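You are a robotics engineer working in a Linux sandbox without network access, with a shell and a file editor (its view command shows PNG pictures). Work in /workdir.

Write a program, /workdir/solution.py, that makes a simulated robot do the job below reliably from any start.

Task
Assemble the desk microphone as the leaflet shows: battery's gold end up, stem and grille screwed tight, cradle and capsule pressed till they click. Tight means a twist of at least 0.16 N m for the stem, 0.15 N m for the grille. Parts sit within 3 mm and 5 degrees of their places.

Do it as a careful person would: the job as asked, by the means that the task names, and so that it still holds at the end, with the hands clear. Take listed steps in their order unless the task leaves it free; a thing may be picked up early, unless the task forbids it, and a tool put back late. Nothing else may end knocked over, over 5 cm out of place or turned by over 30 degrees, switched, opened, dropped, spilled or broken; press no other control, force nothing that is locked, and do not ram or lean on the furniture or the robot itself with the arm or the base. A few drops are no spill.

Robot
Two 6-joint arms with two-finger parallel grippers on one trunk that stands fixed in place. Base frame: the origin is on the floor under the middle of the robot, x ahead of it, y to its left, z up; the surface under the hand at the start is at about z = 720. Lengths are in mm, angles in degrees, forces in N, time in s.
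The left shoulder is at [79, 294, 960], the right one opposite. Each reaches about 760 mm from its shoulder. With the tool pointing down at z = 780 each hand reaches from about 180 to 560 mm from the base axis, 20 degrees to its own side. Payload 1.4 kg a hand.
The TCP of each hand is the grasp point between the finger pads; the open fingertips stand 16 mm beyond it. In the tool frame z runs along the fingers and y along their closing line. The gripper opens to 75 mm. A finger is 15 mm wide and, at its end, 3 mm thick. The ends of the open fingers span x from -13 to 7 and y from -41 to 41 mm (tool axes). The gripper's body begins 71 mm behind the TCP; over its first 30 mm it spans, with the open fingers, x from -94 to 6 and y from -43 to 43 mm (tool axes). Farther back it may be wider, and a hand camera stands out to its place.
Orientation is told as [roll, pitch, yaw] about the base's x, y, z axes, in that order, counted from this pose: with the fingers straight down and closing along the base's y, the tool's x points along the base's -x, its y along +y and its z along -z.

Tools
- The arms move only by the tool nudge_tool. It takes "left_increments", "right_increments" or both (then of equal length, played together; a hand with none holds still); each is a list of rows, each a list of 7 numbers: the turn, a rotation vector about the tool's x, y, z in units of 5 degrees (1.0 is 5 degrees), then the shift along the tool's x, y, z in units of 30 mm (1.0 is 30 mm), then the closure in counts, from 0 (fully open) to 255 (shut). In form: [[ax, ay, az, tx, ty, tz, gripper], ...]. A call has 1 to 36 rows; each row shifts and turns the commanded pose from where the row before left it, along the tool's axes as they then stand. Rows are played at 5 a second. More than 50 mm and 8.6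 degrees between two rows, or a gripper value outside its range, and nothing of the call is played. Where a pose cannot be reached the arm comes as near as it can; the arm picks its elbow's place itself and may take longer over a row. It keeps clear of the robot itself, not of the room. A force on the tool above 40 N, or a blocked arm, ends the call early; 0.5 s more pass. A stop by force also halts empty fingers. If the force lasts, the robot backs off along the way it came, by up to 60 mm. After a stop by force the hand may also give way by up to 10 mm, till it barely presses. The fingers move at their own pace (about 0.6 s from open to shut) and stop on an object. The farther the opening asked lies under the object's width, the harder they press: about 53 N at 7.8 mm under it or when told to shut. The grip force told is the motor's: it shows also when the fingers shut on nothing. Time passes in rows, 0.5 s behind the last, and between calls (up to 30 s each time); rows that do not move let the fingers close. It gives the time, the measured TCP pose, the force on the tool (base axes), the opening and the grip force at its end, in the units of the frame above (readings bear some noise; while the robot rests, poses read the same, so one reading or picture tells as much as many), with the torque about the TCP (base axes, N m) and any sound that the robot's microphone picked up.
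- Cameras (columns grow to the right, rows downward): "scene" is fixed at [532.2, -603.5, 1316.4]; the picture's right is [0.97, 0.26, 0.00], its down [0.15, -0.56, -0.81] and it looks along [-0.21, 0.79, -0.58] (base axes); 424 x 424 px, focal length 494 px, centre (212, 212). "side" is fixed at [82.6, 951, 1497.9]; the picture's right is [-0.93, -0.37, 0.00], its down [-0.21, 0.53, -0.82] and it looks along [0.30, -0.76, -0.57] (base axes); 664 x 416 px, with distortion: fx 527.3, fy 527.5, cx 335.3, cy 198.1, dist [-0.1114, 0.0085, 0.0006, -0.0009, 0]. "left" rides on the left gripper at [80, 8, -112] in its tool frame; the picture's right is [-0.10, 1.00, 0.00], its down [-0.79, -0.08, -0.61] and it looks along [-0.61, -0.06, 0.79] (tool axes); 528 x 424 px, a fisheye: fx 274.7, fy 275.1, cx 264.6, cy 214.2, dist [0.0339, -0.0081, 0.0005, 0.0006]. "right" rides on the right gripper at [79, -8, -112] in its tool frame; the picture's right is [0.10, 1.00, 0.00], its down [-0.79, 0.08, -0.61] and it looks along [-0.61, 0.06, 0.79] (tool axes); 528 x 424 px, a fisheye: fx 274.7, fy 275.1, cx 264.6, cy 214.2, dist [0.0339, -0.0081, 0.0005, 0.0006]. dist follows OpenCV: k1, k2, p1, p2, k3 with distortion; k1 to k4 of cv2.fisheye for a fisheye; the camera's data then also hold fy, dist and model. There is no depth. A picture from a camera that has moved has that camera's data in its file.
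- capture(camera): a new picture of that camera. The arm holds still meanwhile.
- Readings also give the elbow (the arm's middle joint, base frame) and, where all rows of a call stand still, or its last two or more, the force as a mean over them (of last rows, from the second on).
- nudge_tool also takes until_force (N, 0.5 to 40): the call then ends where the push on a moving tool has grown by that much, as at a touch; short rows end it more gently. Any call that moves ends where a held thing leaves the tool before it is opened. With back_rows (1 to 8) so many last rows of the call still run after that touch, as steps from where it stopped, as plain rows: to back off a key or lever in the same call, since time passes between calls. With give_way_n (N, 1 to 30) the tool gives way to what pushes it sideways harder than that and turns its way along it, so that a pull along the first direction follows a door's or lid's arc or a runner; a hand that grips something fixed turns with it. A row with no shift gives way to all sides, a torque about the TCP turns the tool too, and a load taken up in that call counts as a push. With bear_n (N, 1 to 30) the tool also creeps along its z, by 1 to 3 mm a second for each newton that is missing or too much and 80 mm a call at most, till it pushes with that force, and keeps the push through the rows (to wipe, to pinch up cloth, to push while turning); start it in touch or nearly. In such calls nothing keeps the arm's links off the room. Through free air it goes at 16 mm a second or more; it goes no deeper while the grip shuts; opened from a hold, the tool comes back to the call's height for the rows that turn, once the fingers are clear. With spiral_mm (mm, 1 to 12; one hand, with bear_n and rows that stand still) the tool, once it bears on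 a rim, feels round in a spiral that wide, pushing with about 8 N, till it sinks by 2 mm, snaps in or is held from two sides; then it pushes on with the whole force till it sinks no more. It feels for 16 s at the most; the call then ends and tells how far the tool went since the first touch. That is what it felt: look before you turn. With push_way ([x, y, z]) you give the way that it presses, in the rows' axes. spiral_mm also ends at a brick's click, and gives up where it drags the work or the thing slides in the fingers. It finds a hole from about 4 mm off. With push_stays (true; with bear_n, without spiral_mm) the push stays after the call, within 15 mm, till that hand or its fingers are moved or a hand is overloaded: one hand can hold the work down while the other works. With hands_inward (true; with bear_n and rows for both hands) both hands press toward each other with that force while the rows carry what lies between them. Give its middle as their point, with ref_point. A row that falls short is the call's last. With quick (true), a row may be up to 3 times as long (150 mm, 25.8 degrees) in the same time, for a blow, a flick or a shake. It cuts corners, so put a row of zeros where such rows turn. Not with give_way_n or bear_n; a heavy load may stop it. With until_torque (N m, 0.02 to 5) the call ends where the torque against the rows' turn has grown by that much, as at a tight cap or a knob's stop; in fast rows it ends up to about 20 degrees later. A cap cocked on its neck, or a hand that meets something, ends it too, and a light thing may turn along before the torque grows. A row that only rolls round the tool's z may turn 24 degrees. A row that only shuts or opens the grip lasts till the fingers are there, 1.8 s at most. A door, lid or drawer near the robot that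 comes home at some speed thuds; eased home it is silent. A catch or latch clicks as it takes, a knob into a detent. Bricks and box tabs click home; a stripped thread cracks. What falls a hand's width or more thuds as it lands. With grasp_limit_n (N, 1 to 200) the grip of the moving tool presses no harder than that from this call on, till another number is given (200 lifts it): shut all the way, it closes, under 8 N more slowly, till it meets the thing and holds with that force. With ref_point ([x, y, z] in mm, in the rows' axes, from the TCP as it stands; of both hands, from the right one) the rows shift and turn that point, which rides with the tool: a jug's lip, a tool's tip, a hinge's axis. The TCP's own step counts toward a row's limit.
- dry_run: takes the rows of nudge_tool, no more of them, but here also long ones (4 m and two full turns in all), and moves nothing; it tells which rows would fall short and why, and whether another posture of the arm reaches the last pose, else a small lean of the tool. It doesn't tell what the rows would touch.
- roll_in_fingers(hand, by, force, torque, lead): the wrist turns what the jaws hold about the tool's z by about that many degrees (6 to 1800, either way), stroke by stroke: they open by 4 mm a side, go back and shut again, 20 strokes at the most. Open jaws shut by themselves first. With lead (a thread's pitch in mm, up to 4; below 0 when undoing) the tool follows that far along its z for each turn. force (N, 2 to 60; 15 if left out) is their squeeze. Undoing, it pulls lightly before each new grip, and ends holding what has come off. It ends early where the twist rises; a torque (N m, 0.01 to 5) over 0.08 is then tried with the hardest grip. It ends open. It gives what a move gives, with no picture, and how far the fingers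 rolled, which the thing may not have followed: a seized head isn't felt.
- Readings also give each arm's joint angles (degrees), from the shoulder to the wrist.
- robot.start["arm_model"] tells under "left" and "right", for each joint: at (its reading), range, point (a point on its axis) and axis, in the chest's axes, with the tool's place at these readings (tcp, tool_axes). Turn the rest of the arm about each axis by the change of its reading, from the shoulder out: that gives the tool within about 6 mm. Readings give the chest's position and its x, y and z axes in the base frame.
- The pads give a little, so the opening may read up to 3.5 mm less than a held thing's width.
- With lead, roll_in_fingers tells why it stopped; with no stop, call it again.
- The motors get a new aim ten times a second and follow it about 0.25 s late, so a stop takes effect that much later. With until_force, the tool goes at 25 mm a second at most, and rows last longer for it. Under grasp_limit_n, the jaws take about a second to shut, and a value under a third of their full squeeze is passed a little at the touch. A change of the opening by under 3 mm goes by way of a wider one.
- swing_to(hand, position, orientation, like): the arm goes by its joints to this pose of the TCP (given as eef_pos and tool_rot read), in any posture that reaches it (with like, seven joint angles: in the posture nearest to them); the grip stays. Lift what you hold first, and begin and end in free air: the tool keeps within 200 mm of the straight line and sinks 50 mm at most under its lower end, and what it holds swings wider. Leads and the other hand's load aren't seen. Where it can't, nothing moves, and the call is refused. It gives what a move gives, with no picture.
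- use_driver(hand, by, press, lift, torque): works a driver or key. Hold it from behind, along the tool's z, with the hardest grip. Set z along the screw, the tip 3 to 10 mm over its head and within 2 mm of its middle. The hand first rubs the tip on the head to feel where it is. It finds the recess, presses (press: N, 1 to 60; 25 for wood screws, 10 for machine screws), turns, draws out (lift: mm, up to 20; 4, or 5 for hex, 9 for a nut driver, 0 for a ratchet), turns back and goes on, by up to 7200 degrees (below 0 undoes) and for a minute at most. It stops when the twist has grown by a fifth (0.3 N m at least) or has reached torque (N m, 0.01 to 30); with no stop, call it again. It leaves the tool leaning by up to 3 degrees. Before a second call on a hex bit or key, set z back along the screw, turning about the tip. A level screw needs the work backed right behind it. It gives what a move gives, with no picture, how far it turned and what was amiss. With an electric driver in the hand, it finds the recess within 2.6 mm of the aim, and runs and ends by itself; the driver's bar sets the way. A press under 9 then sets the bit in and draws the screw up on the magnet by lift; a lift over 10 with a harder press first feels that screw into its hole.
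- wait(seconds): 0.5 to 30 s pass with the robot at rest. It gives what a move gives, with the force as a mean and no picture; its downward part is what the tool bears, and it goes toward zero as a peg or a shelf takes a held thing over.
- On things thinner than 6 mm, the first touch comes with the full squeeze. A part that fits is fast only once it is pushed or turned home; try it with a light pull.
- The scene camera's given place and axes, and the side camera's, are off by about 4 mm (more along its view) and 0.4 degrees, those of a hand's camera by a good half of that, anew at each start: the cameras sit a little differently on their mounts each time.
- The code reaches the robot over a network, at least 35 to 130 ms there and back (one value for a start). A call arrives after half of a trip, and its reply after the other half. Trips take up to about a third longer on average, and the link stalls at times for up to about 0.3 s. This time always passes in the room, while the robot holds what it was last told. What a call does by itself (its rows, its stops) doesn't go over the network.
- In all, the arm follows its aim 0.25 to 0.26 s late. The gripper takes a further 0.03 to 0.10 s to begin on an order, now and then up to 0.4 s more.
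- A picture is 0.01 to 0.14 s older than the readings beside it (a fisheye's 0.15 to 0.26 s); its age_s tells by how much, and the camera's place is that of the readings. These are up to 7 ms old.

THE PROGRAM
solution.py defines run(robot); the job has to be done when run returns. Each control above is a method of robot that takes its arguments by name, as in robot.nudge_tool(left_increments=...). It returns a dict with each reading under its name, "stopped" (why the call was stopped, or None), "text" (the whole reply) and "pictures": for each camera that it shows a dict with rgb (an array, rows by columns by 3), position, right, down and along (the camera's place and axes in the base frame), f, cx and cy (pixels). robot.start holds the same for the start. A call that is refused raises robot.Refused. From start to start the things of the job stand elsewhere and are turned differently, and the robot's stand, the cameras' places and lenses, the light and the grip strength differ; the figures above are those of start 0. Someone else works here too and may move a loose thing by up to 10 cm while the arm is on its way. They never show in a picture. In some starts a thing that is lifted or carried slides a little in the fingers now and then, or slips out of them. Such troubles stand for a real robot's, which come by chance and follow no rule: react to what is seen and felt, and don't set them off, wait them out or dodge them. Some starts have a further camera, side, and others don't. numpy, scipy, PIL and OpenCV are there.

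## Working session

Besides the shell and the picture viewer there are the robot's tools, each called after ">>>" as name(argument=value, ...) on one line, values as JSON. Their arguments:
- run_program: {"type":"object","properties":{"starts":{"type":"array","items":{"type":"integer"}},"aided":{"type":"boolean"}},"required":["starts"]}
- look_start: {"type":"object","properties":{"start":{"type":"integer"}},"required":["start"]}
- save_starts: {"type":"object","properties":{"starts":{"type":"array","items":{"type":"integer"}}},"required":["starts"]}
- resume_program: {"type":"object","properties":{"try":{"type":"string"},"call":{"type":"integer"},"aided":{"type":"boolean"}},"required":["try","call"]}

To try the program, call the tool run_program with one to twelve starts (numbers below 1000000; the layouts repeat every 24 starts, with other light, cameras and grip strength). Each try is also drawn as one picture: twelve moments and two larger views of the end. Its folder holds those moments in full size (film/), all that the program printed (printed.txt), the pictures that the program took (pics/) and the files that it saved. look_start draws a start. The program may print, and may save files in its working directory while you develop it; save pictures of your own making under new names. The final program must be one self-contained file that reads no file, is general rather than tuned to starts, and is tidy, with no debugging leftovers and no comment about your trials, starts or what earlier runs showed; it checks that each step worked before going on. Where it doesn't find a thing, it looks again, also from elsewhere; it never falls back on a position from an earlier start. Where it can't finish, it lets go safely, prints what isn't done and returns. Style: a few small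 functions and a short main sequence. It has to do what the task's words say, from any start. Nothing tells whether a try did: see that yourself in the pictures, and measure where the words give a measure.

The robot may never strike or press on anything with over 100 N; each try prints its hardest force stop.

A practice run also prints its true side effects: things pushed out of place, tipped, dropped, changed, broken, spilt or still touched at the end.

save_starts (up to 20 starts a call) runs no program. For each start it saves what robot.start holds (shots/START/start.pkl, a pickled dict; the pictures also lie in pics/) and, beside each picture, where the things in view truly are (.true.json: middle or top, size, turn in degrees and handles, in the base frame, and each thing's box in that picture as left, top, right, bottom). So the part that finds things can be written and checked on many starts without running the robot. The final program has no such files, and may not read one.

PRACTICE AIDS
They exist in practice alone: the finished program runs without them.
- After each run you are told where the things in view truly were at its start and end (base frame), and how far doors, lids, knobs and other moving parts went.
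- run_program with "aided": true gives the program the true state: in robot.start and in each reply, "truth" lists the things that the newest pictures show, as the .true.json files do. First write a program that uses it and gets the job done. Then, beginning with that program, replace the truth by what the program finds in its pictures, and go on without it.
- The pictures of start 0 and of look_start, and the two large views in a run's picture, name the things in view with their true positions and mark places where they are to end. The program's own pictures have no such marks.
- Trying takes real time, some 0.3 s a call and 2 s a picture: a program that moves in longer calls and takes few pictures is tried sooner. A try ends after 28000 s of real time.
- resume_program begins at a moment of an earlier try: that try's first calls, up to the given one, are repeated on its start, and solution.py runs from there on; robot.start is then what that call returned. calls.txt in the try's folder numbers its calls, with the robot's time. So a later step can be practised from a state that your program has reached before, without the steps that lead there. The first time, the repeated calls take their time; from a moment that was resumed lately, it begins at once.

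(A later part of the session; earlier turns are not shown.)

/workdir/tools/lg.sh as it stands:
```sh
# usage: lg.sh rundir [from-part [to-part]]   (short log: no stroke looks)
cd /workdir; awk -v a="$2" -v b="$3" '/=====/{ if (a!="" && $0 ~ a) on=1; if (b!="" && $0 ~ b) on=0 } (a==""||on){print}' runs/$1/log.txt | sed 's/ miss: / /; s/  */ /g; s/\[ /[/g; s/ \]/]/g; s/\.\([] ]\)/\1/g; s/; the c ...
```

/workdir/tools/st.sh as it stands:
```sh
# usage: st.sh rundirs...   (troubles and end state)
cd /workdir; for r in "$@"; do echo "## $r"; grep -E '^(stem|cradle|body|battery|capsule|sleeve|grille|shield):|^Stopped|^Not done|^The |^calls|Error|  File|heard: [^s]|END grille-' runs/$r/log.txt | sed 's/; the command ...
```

>>> run_program(starts=[25,74,78,79,80,85,62,63,64,65,66,70], aided=true)

```text
start 25: the program ran to its end; ended at 1675 s after 1160 calls; force stops 0; side effects: none; picture: runs/051_start25/film.png
truly, at the start (base frame, mm): cast foot middle [543.0, 82.0, 735.0], turned -40.0 degrees; microphone body middle [414.0, 32.0, 755.0], turned -85.0 degrees; battery middle [456.0, -56.0, 745.0], turned -84.0 degrees; foam sleeve middle [730.0, -31.0, 736.0], turned -95.0 degrees; pop shield middle [431.0, 206.0, 812.0], turned -45.0 degrees; stem middle [406.0, 113.0, 744.0], turned 105.0 degrees; shock cradle middle [312.0, 143.0, 740.0], turned 151.0 degrees; capsule middle [562.0, -21.0, 736.0], turned 38.0 degrees; grille middle [631.0, -70.0, 743.0], turned 46.0 degrees; link plug middle [315.0, 336.0, 740.0], turned -45.0 degrees; camera bracket middle [193.0, 302.0, 725.0], turned -49.0 degrees; lock pin middle [271.0, 385.0, 727.0], turned -45.0 degrees; lock pin middle [233.0, 424.0, 727.0], turned -45.0 degrees; leaflet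 middle [642.0, 232.0, 867.0], turned -45.0 degrees
truly, at the end (base frame, mm): cast foot middle [545.0, 82.0, 735.0], turned -42.0 degrees; microphone body middle [553.0, 91.0, 827.0], turned -79.0 degrees; battery middle [553.0, 91.0, 850.0], turned -91.0 degrees; foam sleeve middle [553.0, 91.0, 878.0], turned -129.0 degrees; pop shield middle [514.0, 48.0, 812.0], turned -42.0 degrees; stem middle [553.0, 91.0, 762.0], turned 123.0 degrees; shock cradle middle [553.0, 91.0, 795.0], turned -146.0 degrees; capsule middle [553.0, 91.0, 872.0], turned 5.0 degrees; grille middle [553.0, 91.0, 877.0], turned 93.0 degrees; lock pin middle [233.0, 424.0, 727.0], turned -45.0 degrees; lock pin middle [271.0, 385.0, 727.0], turned -45.0 degrees; leaflet middle [253.0, 621.0, 867.0], turned -45.0 degrees; link plug middle [315.0, 336.0, 740.0], turned -45.0 degrees; camera bracket middle [193.0, 302.0, 725.0], turned -49.0 degrees; gripper body middle [-33.0, 603.0, 753.0], turned -47.0 degrees; padded finger middle [2.0, 681.0, 758.0], turned -45.0 degrees

start 74: the program ran to its end; ended at 1323 s after 950 calls; force stops 0; side effects: none; picture: runs/051_start74/film.png
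truly, at the start (base frame, mm): cast foot middle [497.0, -2.0, 735.0], turned -73.0 degrees; microphone body middle [488.0, -136.0, 755.0], turned 68.0 degrees; battery middle [512.0, 154.0, 745.0], turned 121.0 degrees; foam sleeve middle [608.0, -117.0, 736.0], turned 104.0 degrees; pop shield middle [550.0, 141.0, 812.0], turned -90.0 degrees; stem middle [621.0, 105.0, 744.0], turned -16.0 degrees; shock cradle middle [421.0, 199.0, 740.0], turned 3.0 degrees; capsule middle [471.0, 102.0, 736.0], turned -112.0 degrees; grille middle [531.0, -211.0, 743.0], turned 154.0 degrees; camera bracket middle [450.0, 377.0, 725.0], turned -94.0 degrees; link plug middle [560.0, 315.0, 740.0], turned -90.0 degrees; lock pin middle [564.0, 380.0, 727.0], turned -90.0 degrees; lock pin middle [564.0, 435.0, 727.0], turned -90.0 degrees; thumb nut middle [411.0, 510.0, 733.0], turned -90.0 degrees; leaflet middle [719.0, 10.0, 867.0], turned -90.0 degrees
truly, at the end (base frame, mm): cast foot middle [497.0, -1.0, 735.0], turned -72.0 degrees; microphone body middle [508.0, 3.0, 827.0], turned 48.0 degrees; battery middle [508.0, 3.0, 850.0], turned 60.0 degrees; foam sleeve middle [508.0, 3.0, 878.0], turned 98.0 degrees; pop shield middle [453.0, -15.0, 812.0], turned -72.0 degrees; stem middle [508.0, 2.0, 762.0], turned 27.0 degrees; shock cradle middle [508.0, 2.0, 795.0], turned -19.0 degrees; capsule middle [508.0, 3.0, 872.0], turned -165.0 degrees; grille middle [508.0, 3.0, 877.0], turned 143.0 degrees; thumb nut middle [411.0, 510.0, 733.0], turned -90.0 degrees; camera bracket middle [450.0, 377.0, 725.0], turned -94.0 degrees; lock pin middle [564.0, 380.0, 727.0], turned -90.0 degrees; lock pin middle [564.0, 435.0, 727.0], turned -90.0 degrees; link plug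 middle [560.0, 315.0, 740.0], turned -90.0 degrees

start 78: the program ran to its end; ended at 1743 s after 1360 calls; force stops 0; side effects: none; picture: runs/051_start78/film.png
truly, at the start (base frame, mm): cast foot middle [504.0, 59.0, 735.0], turned 91.0 degrees; microphone body middle [534.0, -93.0, 755.0], turned 0.0 degrees; battery middle [566.0, 268.0, 745.0], turned -93.0 degrees; foam sleeve middle [556.0, 192.0, 736.0], turned 73.0 degrees; pop shield middle [500.0, 191.0, 812.0], turned -90.0 degrees; stem middle [414.0, 314.0, 744.0], turned -88.0 degrees; shock cradle middle [386.0, 157.0, 740.0], turned 156.0 degrees; capsule middle [444.0, -50.0, 736.0], turned 177.0 degrees; grille middle [424.0, -132.0, 743.0], turned 59.0 degrees; camera bracket middle [400.0, 427.0, 725.0], turned -94.0 degrees; link plug middle [510.0, 365.0, 740.0], turned -90.0 degrees; lock pin middle [514.0, 430.0, 727.0], turned -90.0 degrees; thumb nut middle [361.0, 560.0, 733.0], turned -90.0 degrees; lock pin middle [514.0, 485.0, 727.0], turned -90.0 degrees; leaflet middle [668.0, 57.0, 867.0], turned -88.0 degrees
truly, at the end (base frame, mm): cast foot middle [512.0, 66.0, 735.0], turned 90.0 degrees; microphone body middle [500.0, 66.0, 827.0], turned -51.0 degrees; battery middle [500.0, 66.0, 850.0], turned -68.0 degrees; foam sleeve middle [500.0, 66.0, 879.0], turned 172.0 degrees; pop shield middle [500.0, 191.0, 812.0], turned -90.0 degrees; stem middle [500.0, 66.0, 762.0], turned -117.0 degrees; shock cradle middle [500.0, 66.0, 795.0], turned 151.0 degrees; capsule middle [501.0, 66.0, 874.0], turned 155.0 degrees; grille middle [424.0, -132.0, 743.0], turned 59.0 degrees; camera bracket middle [400.0, 427.0, 725.0], turned -94.0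 degrees; thumb nut middle [361.0, 560.0, 733.0], turned -90.0 degrees; link plug middle [510.0, 365.0, 740.0], turned -90.0 degrees; lock pin middle [514.0, 430.0, 727.0], turned -90.0 degrees; lock pin middle [514.0, 485.0, 727.0], turned -90.0 degrees

start 79: the program ran to its end; ended at 1212 s after 852 calls; force stops 0; side effects: none; picture: runs/051_start79/film.png
truly, at the start (base frame, mm): cast foot middle [377.0, -58.0, 735.0], turned 75.0 degrees; microphone body middle [317.0, -217.0, 755.0], turned 174.0 degrees; battery middle [513.0, -189.0, 745.0], turned -162.0 degrees; foam sleeve middle [506.0, -272.0, 736.0], turned -179.0 degrees; pop shield middle [450.0, 91.0, 812.0], turned -90.0 degrees; stem middle [317.0, 44.0, 744.0], turned -148.0 degrees; shock cradle middle [330.0, 150.0, 740.0], turned -120.0 degrees; capsule middle [514.0, -107.0, 736.0], turned -11.0 degrees; grille middle [442.0, -254.0, 743.0], turned -159.0 degrees; link plug middle [460.0, 265.0, 740.0], turned -90.0 degrees; camera bracket middle [350.0, 327.0, 725.0], turned -94.0 degrees; lock pin middle [464.0, 330.0, 727.0], turned -90.0 degrees; leaflet middle [619.0, -40.0, 867.0], turned -90.0 degrees; lock pin middle [464.0, 385.0, 727.0], turned -90.0 degrees; thumb nut middle [311.0, 460.0, 733.0], turned -90.0 degrees
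truly, at the end (base frame, mm): cast foot middle [377.0, -58.0, 735.0], turned 75.0 degrees; microphone body middle [366.0, -56.0, 827.0], turned 30.0 degrees; battery middle [367.0, -56.0, 850.0], turned -90.0 degrees; foam sleeve middle [366.0, -55.0, 878.0], turned 92.0 degrees; pop shield middle [422.0, -71.0, 812.0], turned -105.0 degrees; stem middle [366.0, -55.0, 762.0], turned 151.0 degrees; shock cradle middle [366.0, -55.0, 795.0], turned 40.0 degrees; capsule middle [366.0, -56.0, 872.0], turned -105.0 degrees; grille middle [366.0, -56.0, 877.0], turned 127.0 degrees; thumb nut middle [311.0, 460.0, 733.0], turned -90.0 degrees; camera bracket middle [350.0, 327.0, 725.0], turned -94.0 degrees; lock pin middle [464.0, 385.0, 727.0], turned -90.0 degrees; lock pin middle [464.0, 330.0, 727.0], turned -90.0 degrees; link plug middle [460.0, 265.0, 740.0], turned -90.0 degrees; spacer plate middle [321.0, 700.0, 726.0], turned -87.0 degrees; gripper body middle [403.0, 700.0, 753.0], turned -92.0 degrees

start 80: the program ran to its end; ended at 220 s after 157 calls; force stops 0; side effects: mic stem is still touched; picture: runs/051_start80/film.png
truly, at the start (base frame, mm): cast foot middle [494.0, 84.0, 735.0], turned -45.0 degrees; microphone body middle [474.0, -62.0, 755.0], turned 80.0 degrees; battery middle [346.0, 68.0, 745.0], turned -74.0 degrees; foam sleeve middle [674.0, -70.0, 736.0], turned 160.0 degrees; pop shield middle [431.0, 206.0, 812.0], turned -45.0 degrees; stem middle [511.0, 216.0, 744.0], turned 114.0 degrees; shock cradle middle [362.0, 185.0, 740.0], turned 27.0 degrees; capsule middle [680.0, 28.0, 736.0], turned 91.0 degrees; grille middle [618.0, -18.0, 743.0], turned -74.0 degrees; link plug middle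 [315.0, 336.0, 740.0], turned -45.0 degrees; camera bracket middle [193.0, 302.0, 725.0], turned -49.0 degrees; lock pin middle [271.0, 385.0, 727.0], turned -45.0 degrees; lock pin middle [233.0, 424.0, 727.0], turned -45.0 degrees; leaflet middle [642.0, 232.0, 867.0], turned -45.0 degrees; leaflet middle [253.0, 621.0, 867.0], turned -45.0 degrees
truly, at the end (base frame, mm): cast foot middle [494.0, 84.0, 735.0], turned -45.0 degrees; microphone body middle [474.0, -62.0, 755.0], turned 80.0 degrees; battery middle [346.0, 68.0, 745.0], turned -74.0 degrees; foam sleeve middle [674.0, -70.0, 736.0], turned 160.0 degrees; pop shield middle [431.0, 206.0, 812.0], turned -45.0 degrees; stem middle [391.0, 19.0, 850.0], turned -162.0 degrees; shock cradle middle [362.0, 185.0, 740.0], turned 27.0 degrees; capsule middle [680.0, 28.0, 736.0], turned 91.0 degrees; grille middle [618.0, -18.0, 743.0], turned -74.0 degrees; leaflet middle [642.0, 232.0, 867.0], turned -45.0 degrees; link plug middle [315.0, 336.0, 740.0], turned -45.0 degrees; camera bracket middle [193.0, 302.0, 725.0], turned -49.0 degrees; lock pin middle [271.0, 385.0, 727.0], turned -45.0 degrees

start 85: the program ran to its end; ended at 1869 s after 1240 calls; force stops 0; side effects: none; picture: runs/051_start85/film.png
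truly, at the start (base frame, mm): cast foot middle [379.0, -112.0, 735.0], turned 101.0 degrees; microphone body middle [439.0, -252.0, 755.0], turned 84.0 degrees; battery middle [403.0, 133.0, 745.0], turned 83.0 degrees; foam sleeve middle [262.0, -66.0, 736.0], turned 140.0 degrees; pop shield middle [450.0, 91.0, 812.0], turned -90.0 degrees; stem middle [316.0, 133.0, 744.0], turned 98.0 degrees; shock cradle middle [571.0, 216.0, 740.0], turned -179.0 degrees; capsule middle [364.0, -16.0, 736.0], turned -90.0 degrees; grille middle [491.0, -162.0, 743.0], turned 169.0 degrees; thumb nut middle [311.0, 460.0, 733.0], turned -90.0 degrees; camera bracket middle [350.0, 327.0, 725.0], turned -94.0 degrees; lock pin middle [464.0, 385.0, 727.0], turned -90.0 degrees; leaflet middle [597.0, -56.0, 867.0], turned -90.0 degrees; lock pin middle [464.0, 330.0, 727.0], turned -90.0 degrees; spacer plate middle [321.0, 700.0, 726.0], turned -87.0 degrees; gripper body middle [403.0, 700.0, 753.0], turned -92.0 degrees
truly, at the end (base frame, mm): cast foot middle [379.0, -112.0, 735.0], turned 101.0 degrees; microphone body middle [368.0, -114.0, 827.0], turned 170.0 degrees; battery middle [368.0, -114.0, 850.0], turned -171.0 degrees; foam sleeve middle [368.0, -114.0, 878.0], turned 176.0 degrees; pop shield middle [425.0, -103.0, 812.0], turned -79.0 degrees; stem middle [368.0, -114.0, 762.0], turned 174.0 degrees; shock cradle middle [368.0, -114.0, 795.0], turned 37.0 degrees; capsule middle [368.0, -114.0, 872.0], turned -53.0 degrees; grille middle [368.0, -114.0, 877.0], turned -27.0 degrees; thumb nut middle [311.0, 460.0, 733.0], turned -90.0 degrees; camera bracket middle [350.0, 327.0, 725.0], turned -94.0 degrees; lock pin middle [464.0, 385.0, 727.0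], turned -90.0 degrees; lock pin middle [464.0, 330.0, 727.0], turned -90.0 degrees; link plug middle [460.0, 265.0, 740.0], turned -90.0 degrees; spacer plate middle [321.0, 700.0, 726.0], turned -87.0 degrees; leaflet middle [619.0, 510.0, 867.0], turned -90.0 degrees

start 62: the program ran to its end; ended at 760 s after 710 calls; force stops 0; side effects: mic foam is still touched; picture: runs/051_start62/film.png
truly, at the start (base frame, mm): cast foot middle [264.0, 19.0, 735.0], turned 93.0 degrees; microphone body middle [218.0, -212.0, 755.0], turned 150.0 degrees; battery middle [332.0, -161.0, 745.0], turned -168.0 degrees; foam sleeve middle [413.0, -223.0, 736.0], turned -168.0 degrees; pop shield middle [350.0, 141.0, 812.0], turned -90.0 degrees; stem middle [205.0, -101.0, 744.0], turned -130.0 degrees; shock cradle middle [275.0, 234.0, 740.0], turned 69.0 degrees; capsule middle [268.0, 113.0, 736.0], turned -67.0 degrees; grille middle [400.0, 87.0, 743.0], turned 19.0 degrees; leaflet middle [519.0, 10.0, 867.0], turned -90.0 degrees; link plug middle [360.0, 315.0, 740.0], turned -90.0 degrees; camera bracket middle [250.0, 377.0, 725.0], turned -94.0 degrees; lock pin middle [364.0, 380.0, 727.0], turned -90.0 degrees; lock pin middle [364.0, 435.0, 727.0], turned -90.0 degrees; thumb nut middle [211.0, 510.0, 733.0], turned -90.0 degrees
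truly, at the end (base frame, mm): cast foot middle [264.0, 19.0, 735.0], turned 93.0 degrees; microphone body middle [253.0, 19.0, 827.0], turned -162.0 degrees; battery middle [252.0, 19.0, 850.0], turned -136.0 degrees; foam sleeve middle [255.0, 20.0, 938.0], turned 77.0 degrees; pop shield middle [350.0, 141.0, 812.0], turned -90.0 degrees; stem middle [252.0, 19.0, 762.0], turned 178.0 degrees; shock cradle middle [252.0, 19.0, 795.0], turned -53.0 degrees; capsule middle [253.0, 19.0, 872.0], turned -141.0 degrees; grille middle [400.0, 87.0, 743.0], turned 19.0 degrees; leaflet middle [519.0, 10.0, 867.0], turned -90.0 degrees; link plug middle [360.0, 315.0, 740.0], turned -90.0 degrees; camera bracket middle [250.0, 377.0, 725.0], turned -94.0 degrees; lock pin middle [364.0, 380.0, 727.0], turned -90.0 degrees; thumb nut middle [211.0, 510.0, 733.0], turned -90.0 degrees; lock pin middle [364.0, 435.0, 727.0], turned -90.0 degrees

start 63: the program ran to its end; ended at 1568 s after 1174 calls; force stops 0; side effects: none; picture: runs/051_start63/film.png
truly, at the start (base frame, mm): cast foot middle [509.0, 60.0, 735.0], turned -90.0 degrees; microphone body middle [432.0, -202.0, 755.0], turned 59.0 degrees; battery middle [384.0, 253.0, 745.0], turned 87.0 degrees; foam sleeve middle [467.0, 193.0, 736.0], turned -13.0 degrees; pop shield middle [550.0, 191.0, 812.0], turned -90.0 degrees; stem middle [656.0, 283.0, 744.0], turned -117.0 degrees; shock cradle middle [442.0, 275.0, 740.0], turned -83.0 degrees; capsule middle [406.0, 37.0, 736.0], turned -121.0 degrees; grille middle [438.0, -45.0, 743.0], turned 32.0 degrees; camera bracket middle [450.0, 427.0, 725.0], turned -94.0 degrees; link plug middle [560.0, 365.0, 740.0],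 turned -90.0 degrees; lock pin middle [564.0, 430.0, 727.0], turned -90.0 degrees; thumb nut middle [411.0, 560.0, 733.0], turned -90.0 degrees; lock pin middle [564.0, 485.0, 727.0], turned -90.0 degrees; leaflet middle [690.0, 9.0, 867.0], turned -98.0 degrees
truly, at the end (base frame, mm): cast foot middle [533.0, 63.0, 735.0], turned -91.0 degrees; microphone body middle [545.0, 64.0, 827.0], turned 167.0 degrees; battery middle [545.0, 64.0, 850.0], turned -141.0 degrees; foam sleeve middle [546.0, 64.0, 878.0], turned 111.0 degrees; pop shield middle [487.0, 64.0, 812.0], turned -91.0 degrees; stem middle [545.0, 63.0, 762.0], turned -117.0 degrees; shock cradle middle [545.0, 63.0, 795.0], turned -104.0 degrees; capsule middle [545.0, 64.0, 872.0], turned 16.0 degrees; grille middle [545.0, 64.0, 877.0], turned -174.0 degrees; thumb nut middle [411.0, 560.0, 733.0], turned -90.0 degrees; camera bracket middle [450.0, 427.0, 725.0], turned -94.0 degrees; link plug middle [560.0, 365.0, 740.0], turned -90.0 degrees; lock pin middle [564.0, 430.0, 727.0], turned -90.0 degrees; lock pin middle [564.0, 485.0, 727.0], turned -90.0 degrees

start 64: the program ran to its end; ended at 1171 s after 845 calls; force stops 0; side effects: none; picture: runs/051_start64/film.png
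truly, at the start (base frame, mm): cast foot middle [412.0, -198.0, 735.0], turned 58.0 degrees; microphone body middle [555.0, -151.0, 755.0], turned 65.0 degrees; battery middle [424.0, 213.0, 745.0], turned 107.0 degrees; foam sleeve middle [345.0, 46.0, 736.0], turned 177.0 degrees; pop shield middle [500.0, 91.0, 812.0], turned -90.0 degrees; stem middle [400.0, -27.0, 744.0], turned -89.0 degrees; shock cradle middle [385.0, 137.0, 740.0], turned -63.0 degrees; capsule middle [495.0, 13.0, 736.0], turned 110.0 degrees; grille middle [541.0, -269.0, 743.0], turned 42.0 degrees; link plug middle [510.0, 265.0, 740.0], turned -90.0 degrees; camera bracket middle [400.0, 327.0, 725.0], turned -94.0 degrees; lock pin middle [514.0, 330.0, 727.0], turned -90.0 degrees; leaflet middle [670.0, -24.0, 867.0], turned -91.0 degrees; lock pin middle [514.0, 385.0, 727.0], turned -90.0 degrees; thumb nut middle [361.0, 460.0, 733.0], turned -90.0 degrees
truly, at the end (base frame, mm): cast foot middle [411.0, -198.0, 735.0], turned 59.0 degrees; microphone body middle [402.0, -192.0, 827.0], turned 155.0 degrees; battery middle [402.0, -193.0, 850.0], turned 126.0 degrees; foam sleeve middle [402.0, -192.0, 878.0], turned -139.0 degrees; pop shield middle [451.0, -223.0, 812.0], turned -122.0 degrees; stem middle [401.0, -192.0, 762.0], turned 149.0 degrees; shock cradle middle [401.0, -192.0, 795.0], turned -102.0 degrees; capsule middle [402.0, -192.0, 872.0], turned 113.0 degrees; grille middle [402.0, -192.0, 877.0], turned -38.0 degrees; thumb nut middle [361.0, 460.0, 733.0], turned -90.0 degrees; camera bracket middle [400.0, 327.0, 725.0], turned -94.0 degrees; lock pin middle [514.0, 385.0, 727.0], turned -90.0 degrees; lock pin middle [514.0, 330.0, 727.0], turned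 -90.0 degrees; link plug middle [510.0, 265.0, 740.0], turned -90.0 degrees; spacer plate middle [371.0, 700.0, 726.0], turned -87.0 degrees; gripper body middle [453.0, 700.0, 753.0], turned -92.0 degrees

start 65: the program ran to its end; ended at 1366 s after 920 calls; force stops 1, the hardest at 40 N; side effects: none; picture: runs/051_start65/film.png
truly, at the start (base frame, mm): cast foot middle [558.0, 76.0, 735.0], turned 10.0 degrees; microphone body middle [467.0, -76.0, 755.0], turned 159.0 degrees; battery middle [470.0, 70.0, 745.0], turned -4.0 degrees; foam sleeve middle [418.0, 17.0, 736.0], turned 68.0 degrees; pop shield middle [550.0, 191.0, 812.0], turned -90.0 degrees; stem middle [499.0, 183.0, 744.0], turned 56.0 degrees; shock cradle middle [430.0, 209.0, 740.0], turned -155.0 degrees; capsule middle [553.0, -98.0, 736.0], turned -91.0 degrees; grille middle [464.0, -160.0, 743.0], turned 85.0 degrees; link plug middle [560.0, 365.0, 740.0], turned -90.0 degrees; camera bracket middle [450.0, 427.0, 725.0], turned -94.0 degrees; leaflet middle [711.0, 48.0, 867.0], turned -90.0 degrees; lock pin middle [564.0, 430.0, 727.0], turned -90.0 degrees; lock pin middle [564.0, 485.0, 727.0], turned -90.0 degrees; thumb nut middle [411.0, 560.0, 733.0], turned -90.0 degrees
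truly, at the end (base frame, mm): cast foot middle [558.0, 75.0, 735.0], turned 11.0 degrees; microphone body middle [556.0, 86.0, 827.0], turned -162.0 degrees; battery middle [556.0, 86.0, 850.0], turned -39.0 degrees; foam sleeve middle [556.0, 86.0, 878.0], turned 84.0 degrees; pop shield middle [550.0, 191.0, 812.0], turned -90.0 degrees; stem middle [555.0, 86.0, 762.0], turned 57.0 degrees; shock cradle middle [555.0, 86.0, 795.0], turned -135.0 degrees; grille middle [464.0, -160.0, 743.0], turned 85.0 degrees; thumb nut middle [411.0, 560.0, 733.0], turned -90.0 degrees; camera bracket middle [450.0, 427.0, 725.0], turned -94.0 degrees; link plug middle [560.0, 365.0, 740.0], turned -90.0 degrees; lock pin middle [564.0, 430.0, 727.0], turned -90.0 degrees; lock pin middle [564.0, 485.0, 727.0], turned -90.0 degrees

start 66: the program ran to its end; ended at 1423 s after 1044 calls; force stops 0; side effects: none; picture: runs/051_start66/film.png
truly, at the start (base frame, mm): cast foot middle [408.0, -40.0, 735.0], turned -90.0 degrees; microphone body middle [405.0, -207.0, 755.0], turned -33.0 degrees; battery middle [373.0, 48.0, 745.0], turned 100.0 degrees; foam sleeve middle [500.0, -261.0, 736.0], turned -59.0 degrees; pop shield middle [450.0, 91.0, 812.0], turned -90.0 degrees; stem middle [413.0, 81.0, 744.0], turned 20.0 degrees; shock cradle middle [369.0, 153.0, 740.0], turned 139.0 degrees; capsule middle [417.0, -271.0, 736.0], turned 157.0 degrees; grille middle [296.0, -241.0, 743.0], turned -27.0 degrees; link plug middle [460.0, 265.0, 740.0], turned -90.0 degrees; camera bracket middle [350.0, 327.0, 725.0], turned -94.0 degrees; lock pin middle [464.0, 330.0, 727.0], turned -90.0 degrees; leaflet middle [619.0, -40.0, 867.0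], turned -90.0 degrees; lock pin middle [464.0, 385.0, 727.0], turned -90.0 degrees; thumb nut middle [311.0, 460.0, 733.0], turned -90.0 degrees
truly, at the end (base frame, mm): cast foot middle [408.0, -40.0, 735.0], turned -90.0 degrees; microphone body middle [419.0, -40.0, 827.0], turned -50.0 degrees; foam sleeve middle [419.0, -41.0, 878.0], turned 152.0 degrees; pop shield middle [361.0, -40.0, 812.0], turned -91.0 degrees; stem middle [419.0, -40.0, 762.0], turned -61.0 degrees; shock cradle middle [419.0, -40.0, 795.0], turned 115.0 degrees; capsule middle [419.0, -40.0, 872.0], turned -45.0 degrees; grille middle [419.0, -40.0, 877.0], turned -13.0 degrees; thumb nut middle [311.0, 460.0, 733.0], turned -90.0 degrees; camera bracket middle [350.0, 327.0, 725.0], turned -94.0 degrees; lock pin middle [464.0, 385.0, 727.0], turned -90.0 degrees; lock pin middle [464.0, 330.0, 727.0], turned -90.0 degrees; link plug middle [460.0, 265.0, 740.0], turned -90.0 degrees; spacer plate middle [321.0, 700.0, 726.0], turned -87.0 degrees; gripper body middle [403.0, 700.0, 753.0], turned -92.0 degrees; leaflet middle [619.0, 510.0, 867.0], turned -90.0 degrees

start 70: the program ran to its end; ended at 1445 s after 1074 calls; force stops 0; side effects: none; picture: runs/051_start70/film.png
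truly, at the start (base frame, mm): cast foot middle [458.0, -140.0, 735.0], turned -90.0 degrees; microphone body middle [356.0, -220.0, 755.0], turned 79.0 degrees; battery middle [535.0, -64.0, 745.0], turned 108.0 degrees; foam sleeve middle [397.0, -383.0, 736.0], turned -50.0 degrees; pop shield middle [500.0, -9.0, 812.0], turned -90.0 degrees; stem middle [376.0, -35.0, 744.0], turned 9.0 degrees; shock cradle middle [364.0, 73.0, 740.0], turned 61.0 degrees; capsule middle [322.0, -34.0, 736.0], turned 89.0 degrees; grille middle [512.0, -272.0, 743.0], turned 27.0 degrees; camera bracket middle [400.0, 227.0, 725.0], turned -94.0 degrees; link plug middle [510.0, 165.0, 740.0], turned -90.0 degrees; leaflet middle [652.0, -90.0, 867.0], turned -90.0 degrees; lock pin middle [514.0, 230.0, 727.0], turned -90.0 degrees; thumb nut middle [361.0, 360.0, 733.0], turned -90.0 degrees; lock pin middle [514.0, 285.0, 727.0], turned -90.0 degrees
truly, at the end (base frame, mm): cast foot middle [459.0, -140.0, 735.0], turned -90.0 degrees; microphone body middle [470.0, -140.0, 827.0], turned 124.0 degrees; battery middle [470.0, -140.0, 850.0], turned -114.0 degrees; foam sleeve middle [470.0, -140.0, 878.0], turned 69.0 degrees; pop shield middle [413.0, -140.0, 812.0], turned -90.0 degrees; stem middle [471.0, -140.0, 762.0], turned -102.0 degrees; shock cradle middle [471.0, -140.0, 795.0], turned 62.0 degrees; capsule middle [470.0, -140.0, 872.0], turned -81.0 degrees; grille middle [470.0, -140.0, 877.0], turned 122.0 degrees; thumb nut middle [361.0, 360.0, 733.0], turned -90.0 degrees; spacer plate middle [371.0, 600.0, 726.0], turned -87.0 degrees; camera bracket middle [400.0, 227.0, 725.0], turned -94.0 degrees; gripper body middle [453.0, 600.0, 753.0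], turned -92.0 degrees; lock pin middle [514.0, 285.0, 727.0], turned -90.0 degrees; lock pin middle [514.0, 230.0, 727.0], turned -90.0 degrees; padded finger middle [533.0, 630.0, 758.0], turned -90.0 degrees
```

```bash
cd /workdir && sh tools/st.sh 051_start{25,74,78,79,80,85,62,63,64,65,66,70} | cut -c1-330
```

```text
## 051_start25
sleeve: it needs another grip
 8 grille: the grille isn't where it was
The microphone is assembled.
END grille-body 172 stem-foot 165
calls 1160 looks 155 real 2248 cpu 151
ste [0.3 0.5] z18 t0;cra [0.3 0.5] z54 t0;bod [0.3 0.5] z71 t0;bat [0.3 0.5] z105 t0;cap [0.3 0.5] z136 t0;sle [0.3 0.5] z142 t0;gri [0.3 0.5] z133 t0;shi [0.1 0.6] z4 t0;
## 051_start74
battery: it doesn't go in
The microphone is assembled.
END grille-body 95 stem-foot 99
calls 950 looks 122 real 1836 cpu 117
ste [0.1 -0.6] z18 t0;cra [0.1 -0.6] z54 t0;bod [0.1 0.4] z71 t0;bat [0.1 0.4] z105 t0;cap [0.1 0.4] z136 t0;sle [0.1 0.4] z142 t0;gri [0.1 0.4] z133 t0;shi [0.2 0.4] z4 t0;
## 051_start78
 3 body: it doesn't go in
body: it needs another grip
 3 body: it doesn't go in
body: it needs another grip
body: the body isn't where it was
 2 body: it doesn't go in
 [956] heard: pop
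 12 sleeve: it isn't home
Stopped: the sleeve can't be fitted
Not done: sleeve, grille, shield
END grille-body 110 stem-foot 153
calls 1360 looks 154 real 2297 cpu 161
ste [-0.5 0.] z18 t0;cra [-0.5 0.] z54 t0;bod [-0.5 0.] z71 t0;bat [-0.5 0.] z105 t0;cap [0.5 0.] z138 t0;sle [-0.5 0.] z143 t0;gri [-76.5 -198.] z0 t0;shi [-58.5 125.] z4 t0;
## 051_start79
shield: it doesn't go in
The microphone is assembled.
END grille-body 97 stem-foot 76
calls 852 looks 106 real 1783 cpu 106
ste [0.1 0.] z18 t0;cra [0.1 0.] z54 t0;bod [0.1 -1.] z71 t0;bat [1.1 -1.] z105 t0;cap [0.1 -1.] z136 t0;sle [0.1 0.] z142 t0;gri [0.1 -1.] z133 t0;shi [0.1 -1.] z4 t0;
## 051_start80
 2 stem: it doesn't go in
 10 stem: the left arm has fallen short
Stopped: the stem can't be fitted
Not done: stem, cradle, body, battery, capsule, sleeve, grille, shield
END grille-body 206 stem-foot 243
calls 157 looks 17 real 302 cpu 30
ste [-111.1 -73.1] z106 t1;cra [-140.1 92.9] z0 t0;bod [-28.1 -154.1] z0 t0;bat [-156.1 -24.1] z0 t0;cap [177.9 -64.1] z0 t0;sle [171.9 -162.1] z0 t0;gri [115.9 -110.1] z0 t0;shi [-30.1 154.9] z4 t0;
## 051_start85
 3 cradle: it doesn't go in
cradle: it needs another grip
 2 sleeve: it has slid in the fingers
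 2 grille: the left arm has no clear way
shield: it doesn't go in
The microphone is assembled.
END grille-body 163 stem-foot 73
calls 1240 looks 157 real 2558 cpu 180
ste [0.3 0.2] z18 t0;cra [0.3 0.2] z54 t0;bod [0.3 0.2] z71 t0;bat [0.3 0.2] z105 t0;cap [0.3 0.2] z136 t0;sle [0.3 0.2] z142 t0;gri [0.3 0.2] z133 t0;shi [0.4 0.1] z4 t0;
## 051_start62
stem: the left arm has fallen short
 2 capsule: the left arm has no clear way
sleeve: the left arm has fallen short
 11 sleeve: the left arm has no clear way
Stopped: the sleeve can't be fitted
Not done: sleeve, grille, shield
END grille-body 181 stem-foot 85
calls 710 looks 68 real 1047 cpu 87
ste [-0.5 0.6] z18 t0;cra [-0.5 0.6] z54 t0;bod [0.5 0.6] z71 t0;bat [-0.5 0.6] z105 t0;cap [0.5 0.6] z136 t0;sle [2.5 1.6] z202 t2;gri [147.5 68.6] z0 t0;shi [39.6 119.6] z4 t0;
## 051_start63
 3 body: it doesn't go in
body: it needs another grip
 2 body: it doesn't go in
The microphone is assembled.
END grille-body 19 stem-foot 334
calls 1174 looks 144 real 2198 cpu 141
ste [0.5 0.2] z18 t0;cra [0.5 0.2] z54 t0;bod [0.5 1.2] z71 t0;bat [0.5 1.2] z105 t0;cap [0.5 1.2] z136 t0;sle [1.5 1.2] z142 t0;gri [0.5 1.2] z133 t0;shi [0.5 0.2] z4 t0;
## 051_start64
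stem: the stem isn't where it was
shield: it doesn't go in
The microphone is assembled.
END grille-body 167 stem-foot 90
calls 845 looks 107 real 1730 cpu 108
ste [-0.1 0.1] z18 t0;cra [-0.1 0.1] z54 t0;bod [0.9 0.1] z71 t0;bat [0.9 -0.9] z105 t0;cap [0.9 0.1] z136 t0;sle [0.9 0.1] z142 t0;gri [0.9 0.1] z133 t0;shi [0.1 -1.1] z4 t0;
## 051_start65
body: it doesn't go in
body: stopped in row 1 (left hand): the force on the tool passed its limit at 40 N (the readings are from after the stop)
 12 grille: the grille isn't where it was
Stopped: the grille can't be fitted
Not done: grille, shield
END grille-body 247 stem-foot 46
calls 920 looks 121 real 1652 cpu 155
ste [-0.8 -0.3] z18 t0;cra [-0.8 -0.3] z54 t0;bod [0.2 -0.3] z71 t0;bat [0.2 -0.3] z105 t0;cap [0.2 -0.3] z136 t0;sle [0.2 -0.3] z142 t0;gri [-91.8 -246.3] z0 t0;shi [-16.9 161.6] z4 t0;
## 051_start66
 2 shield: it has slid in the fingers
 3 shield: it doesn't go in
shield: it needs another grip
The microphone is assembled.
END grille-body 37 stem-foot 29
calls 1044 looks 132 real 2092 cpu 138
ste [-0.5 0.] z18 t0;cra [-0.5 0.] z54 t0;bod [-0.5 0.] z71 t0;bat [-0.5 -1.] z105 t0;cap [-0.5 0.] z136 t0;sle [-0.5 -1.] z142 t0;gri [-0.5 0.] z133 t0;shi [-0.5 0.] z4 t0;
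## 051_start70
 2 battery: the fingers don't get round the battery
 3 shield: it doesn't go in
shield: it needs another grip
The microphone is assembled.
END grille-body 358 stem-foot 348
calls 1074 looks 134 real 2129 cpu 143
ste [0.5 0.] z18 t0;cra [0.5 0.] z54 t0;bod [-0.5 0.] z71 t0;bat [-0.5 0.] z105 t0;cap [-0.5 0.] z136 t0;sle [-0.5 0.] z142 t0;gri [-0.5 0.] z133 t0;shi [0.5 0.] z4 t0;
```

```bash
cd /workdir && W=260 sh tools/lg.sh 051_start80 | head -60
```

```text
 0 look1 l - 
 0 look2 r - miss:crad 
 0 search body known present 0.82 share 0.85 best 0.00 [474 -62 0 80 0]
 0 search battery known present 0.80 share 0.94 best 0.00 [346 68 0 -74 0]
 0 ===== stem t=0 foot [494 84 0 -45 0]
 6 look3 r - miss:gril 
 6 search foot present 0.00 share 1.00 best 1.63 [498.2 81.2] [494 84 0 -45 0]
 12 look4 l settle 0.9/0.1 - 
 12 search stem present 0.00 share 1.00 best 1.43 [511.5 216.2] [511 216 0 114 0]
 16 look5 l - true [511 216 0 114 0] est [514.4 216 0]
 16 search sleeve present 0.00 share 1.00 best 1.52 [664.8 -73.7] [674 -70 0 160 0]
 23 look6 r stem 0.44/0.55 true [511 216 0 114 0] est [513.9 215.3 0]
 23 search grille known present 0.00 share 0.00 best 1.27 [617.2 -24.7] [618 -18 0 -74 0]
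 23 search capsule present 0.00 share 1.00 best 1.50 [686.5 25] [680 28 0 91 0]
 23 plan 0.92 left p0 h-60 z29 w26
 30 look7 l settle 1.3/0.1 stem 0.66/0.76 true [511 216 0 114 0] est [513 215.1 0]
 35 look8 l stem 0.70/0.79 true [511 216 0 114 0] est [512.2 214.7 0]
 41 reached l p-0 h-60 [-0 0.2 -0.1] [0.3 0.2 -0.1] push 0.2
 42 held w24.9
 45 look9 l settle 0.9/0.3 slide 0.75/1.40 [1 15 -3] TAKEN stem 0.68/0.69 true [510 216 3 109 3] est [510.5 213.8 4.6]
 49 look10 l slide 1.02/1.05 [-4 10 -21] stem 0.64/0.65 true [0.9 -1.1] z60 tilt1 yaw43 | est [1.2 -0.4] z60.6 tilt1
 49 search foot known present 1.23 share 0.72 best 0.74 [505.4 67.7] [494 84 0 -45 0]
 50 view p40 h45 d326 
 56 look11 l slide 1.98/2.00 [-1 1 0] side 0.61/0.47 stem 0.66/0.69 true [0.9 -1.1] z59 tilt1 yaw43 | est [1.2 -0.7] z60.2 tilt1
 64 look12 l slide 1.99/2.00 [-0 1 1] side 0.59/0.57 stem 0.63/0.60 true [-0.1 -0.1] z41 tilt0 yaw44 | est [-0.5 0] z40.9 tilt0
 71 look13 l slide 1.86/1.88 [-0 0 0] side 0.54/0.46 stem 0.64/0.67 true [0.9 -1.1] z36 tilt0 yaw44 | est [0.4 -0.7] z36.4 tilt0
 [73] left hand out of reach, approached as far as the arm can: row 1 (row 1: the arm would meet the other arm; short by 4.0 mm and 0.0 degrees)
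 [74] left hand out of reach, approached as far as the arm can: row 1 (row 1: the arm would meet the other arm; short by 4.0 mm and 0.0 degrees)
 [75] left hand out of reach, approached as far as the arm can: row 1 (row 1: the arm would meet the other arm; short by 4.0 mm and 0.0 degrees)
 [76] left hand out of reach, approached as far as the arm can: row 1 (row 1: the arm would meet the other arm; short by 4.0 mm and 0.0 degrees)
 [77] left hand out of reach, approached as far as the arm can: row 1 (row 1: the arm would meet the other arm; short by 4.0 mm and 0.0 degrees)
 77 press p-4 h-126 33.7/-0 34.0/-1 34.0/0 34.0/0 33.9/-0 33.9/0 off [0.6 -0.1] lag [2.9 0.7 -22.8]
stem: it doesn't go in
 85 look14 l settle 0.7/0.1 slide 1.05/1.10 [-5 12 -22] stem 0.68/0.70 true [-2.1 -1.1] z77 tilt0 yaw44 | est [-1.8 -0.8] z77.7 tilt0
 85 search foot known present 1.21 share 0.81 best 1.20 [501.4 80.3] [494 84 0 -45 0]
 86 view p40 h45 d326 
 92 look15 l slide 1.97/1.98 [-1 1 0] side 0.65/0.54 stem 0.67/0.70 true [-2.1 -1.1] z77 tilt0 yaw44 | est [-2 -1.3] z77.0 tilt0
101 look16 l slide 1.98/2.01 [-0 0 -0] side 0.59/0.65 stem 0.60/0.56 true [-1.1 -1.1] z44 tilt1 yaw43 | est [-1 -0.9] z44.4 tilt1
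109 look17 l slide 1.97/1.97 [-0 0 -0] side 0.60/0.56 stem 0.62/0.62 true [-1.1 -0.1] z36 tilt0 yaw43 | est [-1.1 0.1] z35.5 tilt0
 [111] left hand out of reach, approached as far as the arm can: row 1 (row 1: the arm would meet the other arm; short by 4.0 mm and 0.0 degrees)
 [112] left hand out of reach, approached as far as the arm can: row 1 (row 1: the arm would meet the other arm; short by 4.0 mm and 0.0 degrees)
 [113] left hand out of reach, approached as far as the arm can: row 1 (row 1: the arm would meet the other arm; short by 4.0 mm and 0.0 degrees)
 [114] left hand out of reach, approached as far as the arm can: row 1 (row 1: the arm would meet the other arm; short by 4.0 mm and 0.0 degrees)
 [115] left hand out of reach, approached as far as the arm can: row 1 (row 1: the arm would meet the other arm; short by 4.0 mm and 0.0 degrees)
115 press p-3 h-126 33.2/-1 32.8/1 32.8/-0 32.8/-0 32.8/-0 32.8/-0 off [-0.1 0.7] lag [2.5 3.8 -43.9]
stem: it doesn't go in
stem: the left arm has fallen short
stem: the left arm has fallen short
stem: the left arm has fallen short
stem: the left arm has fallen short
stem: the left arm has fallen short
stem: the left arm has fallen short
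stem: the left arm has fallen short
stem: the left arm has fallen short
stem: the left arm has fallen short
stem: the left arm has fallen short
Stopped: the stem can't be fitted
left hand: the left arm has fallen short
left hand: the left arm has fallen short
left hand: the left arm has fallen short
```

```bash
cd /workdir && W=260 sh tools/lg.sh 051_start78 body battery | head -90
```

```text
260 ===== body t=0 foot [504 60 0 91 0]
260 plan 0.77 right p40 h50 z48 w42
267 look37 r body 0.65/0.63 miss:shie true [534 -93 0 0 0] est [538.6 -93.1 0]
267 search body known present 1.03 share 0.85 best 1.02 [535.5 -98.5] [534 -93 0 0 0]
272 look38 r settle 1.9/0.2 body 0.66/0.62 true [534 -93 0 0 0] est [538.5 -93.2 0]
278 reached r p41 h50 [0.1 -0.2 -0] [-0.3 -0.6 -0.1] push 0.3
279 held w41.0
282 look39 r slide 1.19/1.26 [-2 3 3] body 0.67/0.65 true [524 -96 10 0 3] est [526.7 -96.7 11.4]
286 look40 r settle 0.9/0.1 slide 1.27/1.31 [-0 0 1] body 0.68/0.64 true [-10.5 -4.8] z123 tilt2 yaw-9 | est [-10.1 -4.5] z123.6 tilt2
287 view p30 h-75 d283 
293 look41 r slide 2.17/2.28 [-1 1 2] side 0.56/0.49 body 0.68/0.65 true [-10.5 -4.8] z123 tilt2 yaw-9 | est [-10.4 -4.5] z123.8 tilt2
301 look42 r slide 2.25/2.33 [1 0 1] side 0.59/0.49 body 0.71/0.60 miss:crad true [-1.5 1.2] z106 tilt1 yaw-6 | est [-2 0.7] z106.7 tilt1
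307 look43 r slide 2.30/2.35 [-1 1 2] side 0.60/0.49 body 0.70/0.60 miss:stem true [0.5 1.2] z101 tilt0 yaw-6 | est [-0.4 1.2] z101.4 tilt0
314 press p42 h41 100.1/-1 95.4/-1 93.5/0 93.1/2 92.9/4 92.7/5 92.5/6 off [-1.4 -1.7] lag [9.2 2.8 -10.9]
body: it doesn't go in
322 look44 r slide 1.30/1.29 [-2 3 2] body 0.71/0.60 miss:stem true [-9.5 -0.8] z125 tilt2 yaw9 | est [-9.9 0.1] z125.3 tilt4
323 view p40 h-60 d283 
329 look45 r slide 2.30/2.33 [0 -1 -1] side 0.52/0.22! body 0.72/0.61 miss:stem true [-9.5 -0.8] z125 tilt2 yaw9 | est [-8.7 1] z124.8 tilt5
337 look46 r slide 2.21/2.28 [1 -3 -1] side 0.52/0.26! body 0.68/0.60 true [-1.5 -1.8] z108 tilt2 yaw9 | est [-0.2 0.7] z107.0 tilt1
345 look47 r slide 2.24/2.30 [1 -2 -1] side 0.52/0.30! body 0.69/0.65 true [-1.5 -1.8] z102 tilt3 yaw9 | est [-0.1 0.9] z101.5 tilt0
354 press p46 h56 99.7/-1 95.8/-0 91.4/-0 89.7/-0 89.5/2 89.3/3 89.2/5 89.1/6 88.4/8 off [-0.3 -2.2] lag [8.7 2.4 -15.2]
357 press p49 h57 87.9/10 87.9/12 87.2/10 off [-7.2 -8.5] lag [1.2 -6.8 -34.5]
body: it doesn't go in
365 look48 r slide 1.21/1.29 [1 -2 -2] body 0.67/0.59 miss:stem true [-14.5 -14] z121 tilt1 yaw5 | est [-13.6 -11.5] z119.2 tilt3
365 MOVED foot [504 60 0 91 0] [510 66 0 90 0]
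366 view p40 h-60 d283 
372 look49 r slide 2.30/2.34 [2 -2 -3] side 0.56/0.40 body 0.66/0.56 true [-14.5 -13] z121 tilt1 yaw5 | est [-15.2 -12.8] z122.0 tilt4
380 look50 r slide 2.26/2.34 [3 -1 -5] side 0.53/0.29! body 0.67/0.57 true [-0.5 -1] z106 tilt5 yaw3 | est [-0.6 -0.3] z108.9 tilt1
386 look51 r slide 2.22/2.36 [2 -0 -4] side 0.54/0.39 body 0.69/0.61 true [-0.5 0] z99 tilt4 yaw3 | est [-1.1 -0.1] z101.0 tilt1
392 press p46 h50 96.2/-1 94.4/-1 94.2/1 93.9/3 93.5/5 93.7/5 off [-1.1 -2] lag [9.5 3.9 -6.8]
body: it doesn't go in
400 look52 r slide 1.22/1.28 [1 1 -3] body 0.72/0.65 true [359 102 33 4 1] est [361.6 101.5 33.7]
401 view p40 h-60 d283 
407 look53 r slide 1.19/1.24 [1 1 -4] side - body 0.69/0.63 true [359 102 32 4 1] est [361.8 101.2 33.5]
415 look54 r slide 1.16/1.23 [1 2 -4] side - body 0.65/0.58 true [365 107 10 3 3] est [369 107.8 12.2]
422 look55 r slide 1.08/1.21 [1 1 -4] side - body 0.62/0.52 true [366 107 4 3 4] est [370 108.3 6.5]
430 press p50 h50 1.6/-0 1.7/-1 2.0/-0 2.1/2 2.2/1 1.9/5 2.2/4 2.5/4 off [-9.9 -15.2] lag [-3.2 -10.7 -16.6]
437 look56 r side 0.33/0.18! body 0.64/0.42 true [379 125 0 3 0] est [374.2 113.3 0]
437 MOVED body [366 107 4 3 4] [379 125 0 3 0]
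body: it needs another grip
437 plan 0.70 left p32 h35 z49 w42
444 look57 l body 0.43/0.18! true [379 125 0 3 0] est [374.2 113.5 0]
449 look58 l body 0.40/0.18! miss:shie true [379 125 0 3 0] est [374.2 113.5 0]
451 look59 l body 0.38/0.18! miss:shie true [379 125 0 3 0] est [374.2 113.6 0]
451 search body known present 0.97 share 0.85 best 1.09 [374.4 121.8] [379 125 0 3 0]
456 reached l p32 h35 [0.6 0.5 0.2] [-0.5 -0.4 0.2] push 0.3
457 held w41.5
460 look60 l slide 1.13/1.27 [-7 5 0] body 0.57/0.40 miss:batt true [376 125 18 2 2] est [368.7 119.3 19.7]
464 look61 l settle 0.4/0.1 slide 1.36/1.41 [-4 4 -1] body 0.73/0.41 miss:stem,shie true [-0.5 2] z116 tilt1 yaw-22 | est [-5.5 1.9] z117.9 tilt1
465 view p40 h90 d289 
471 look62 l slide 2.46/2.45 [-3 3 0] side 0.66/0.66 body 0.78/0.68 miss:stem true [-0.5 2] z116 tilt1 yaw-22 | est [-1.7 2] z117.0 tilt1
477 look63 l slide 2.32/2.35 [-0 1 -1] side 0.66/0.75 body 0.77/0.64 miss:stem true [2.5 1] z108 tilt1 yaw-22 | est [1.6 0.7] z107.8 tilt0
486 look64 l slide 2.29/2.38 [-1 1 1] side 0.63/0.70 body 0.75/0.64 miss:stem true [1.5 0] z101 tilt0 yaw-22 | est [0.6 -0.1] z101.6 tilt0
493 press p33 h10 98.6/-1 95.7/-1 92.5/-1 92.8/1 93.0/3 92.3/6 92.5/6 off [-0.5 0.8] lag [6.3 -1.7 -13.6]
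body: it doesn't go in
501 look65 l slide 1.41/1.42 [-1 2 1] body 0.76/0.70 miss:stem true [-5.5 0] z119 tilt3 yaw-28 | est [-7.1 -0.1] z119.9 tilt3
502 view p40 h75 d289 
508 look66 l slide 2.39/2.41 [0 0 -0] side 0.69/0.59 body 0.77/0.66 miss:stem true [-5.5 0] z119 tilt2 yaw-28 | est [-6.8 0.1] z120.4 tilt2
517 look67 l slide 2.36/2.43 [0 0 0] side 0.64/0.57 body 0.77/0.62 true [0.5 1] z108 tilt1 yaw-28 | est [-0.3 0.4] z108.4 tilt0
523 creep short [-0.4 0.4 2.7] q [-30.6 40.1 -10.6 -52.1 17.4 28.8] 105.4/-2 102.1/-2 99.6/-2 97.2/-2 96.7/-2 98.3/-2 F [-2.1 2 -1.7]
527 look68 l slide 2.42/2.48 [1 0 -1] side 0.72/0.55 body 0.75/0.63 miss:stem true [1.5 1] z98 tilt1 yaw-28 | est [0.5 0.3] z98.2 tilt1
533 press p33 h4 96.8/-1 93.0/0 93.0/2 92.7/2 92.5/4 92.2/8 off [-1.2 -0.6] lag [6.8 -3.7 -9.4]
body: it doesn't go in
541 look69 l slide 1.34/1.34 [-1 1 1] body 0.77/0.64 true [-6.5 0] z119 tilt2 yaw-38 | est [-7 0.3] z120.5 tilt3
542 view p40 h90 d289 
548 look70 l slide 2.35/2.40 [0 0 -0] side 0.65/0.56 body 0.76/0.66 miss:stem true [-6.5 1] z120 tilt2 yaw-38 | est [-6.6 0.4] z120.7 tilt3
556 look71 l slide 2.31/2.32 [-0 0 -1] side 0.67/0.65 body 0.77/0.69 true [-0.5 -2] z110 tilt1 yaw-38 | est [-0.4 -1.6] z110.3 tilt1
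564 look72 l slide 2.30/2.32 [0 0 -0] side 0.65/0.59 body 0.75/0.63 true [-0.5 -1] z101 tilt1 yaw-38 | est [-0.6 -1.2] z101.4 tilt1
570 press p33 h-5 97.2/-1 93.6/-1 93.3/1 93.0/3 92.8/6 92.5/6 off [-0.9 0.2] lag [7.3 -4.6 -10.4]
body: it doesn't go in
578 look73 l slide 1.13/1.15 [1 -0 -1] body 0.71/0.72 true [377 17 32 -86 1] est [373.8 12.6 31.8]
579 view p30 h75 d290 
585 look74 l slide 2.23/2.25 [-0 0 0] side 0.65/0.56 body 0.70/0.71 true [376 17 32 -86 1] est [374.2 12.6 31.9]
593 look75 l slide 2.14/2.20 [-0 0 1] side 0.62/0.50 no-stem body 0.69/0.67 true [380 8 14 -86 0] est [378.1 3.6 14.1]
602 look76 l slide 2.12/2.17 [-1 1 1] side 0.61/0.51 no-stem body 0.65/0.64 true [379 8 5 -86 0] est [377.9 3.9 4.9]
608 press p33 h-51 1.1/-1 -0.3/1 0.1/1 -0.3/4 -0.2/4 -0.4/7 off [-4.2 5.4] lag [-1 0.5 -9.1]
615 look77 l side 0.71/0.73 body 0.71/0.68 true [384 4 0 -87 0] est [380.8 1 0]
615 MOVED body [379 8 5 -86 0] [384 4 0 -87 0]
body: it needs another grip
615 plan 0.65 left p-35 h-135 z49 w42
623 look78 l settle 1.0/0.1 body 0.08/0.04! miss:stem true [407 62 0 -85 0] est [380.8 1 0]
623 MOVED body [384 4 0 -87 0] [407 62 0 -85 0]
623 search body known present 0.46 share 0.96 best 1.31 [403.2 58.2] [407 62 0 -85 0]
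body: the body isn't where it was
623 plan 0.76 left p32 h-60 z49 w42
628 look79 l body 0.67/0.61 true [407 62 0 -85 0] est [402.9 58 0]
633 look80 l settle 0.7/0.1 body 0.69/0.65 true [407 62 0 -85 0] est [403 58.1 0]
639 reached l p32 h-60 [-0.4 0.1 1.4] [0.3 -0.1 -0.4] push 0.4
640 held w41.3
643 look81 l slide 1.05/1.06 [-1 1 1] body 0.62/0.65 true [400 66 13 -86 2] est [395 64.6 14.6]
```

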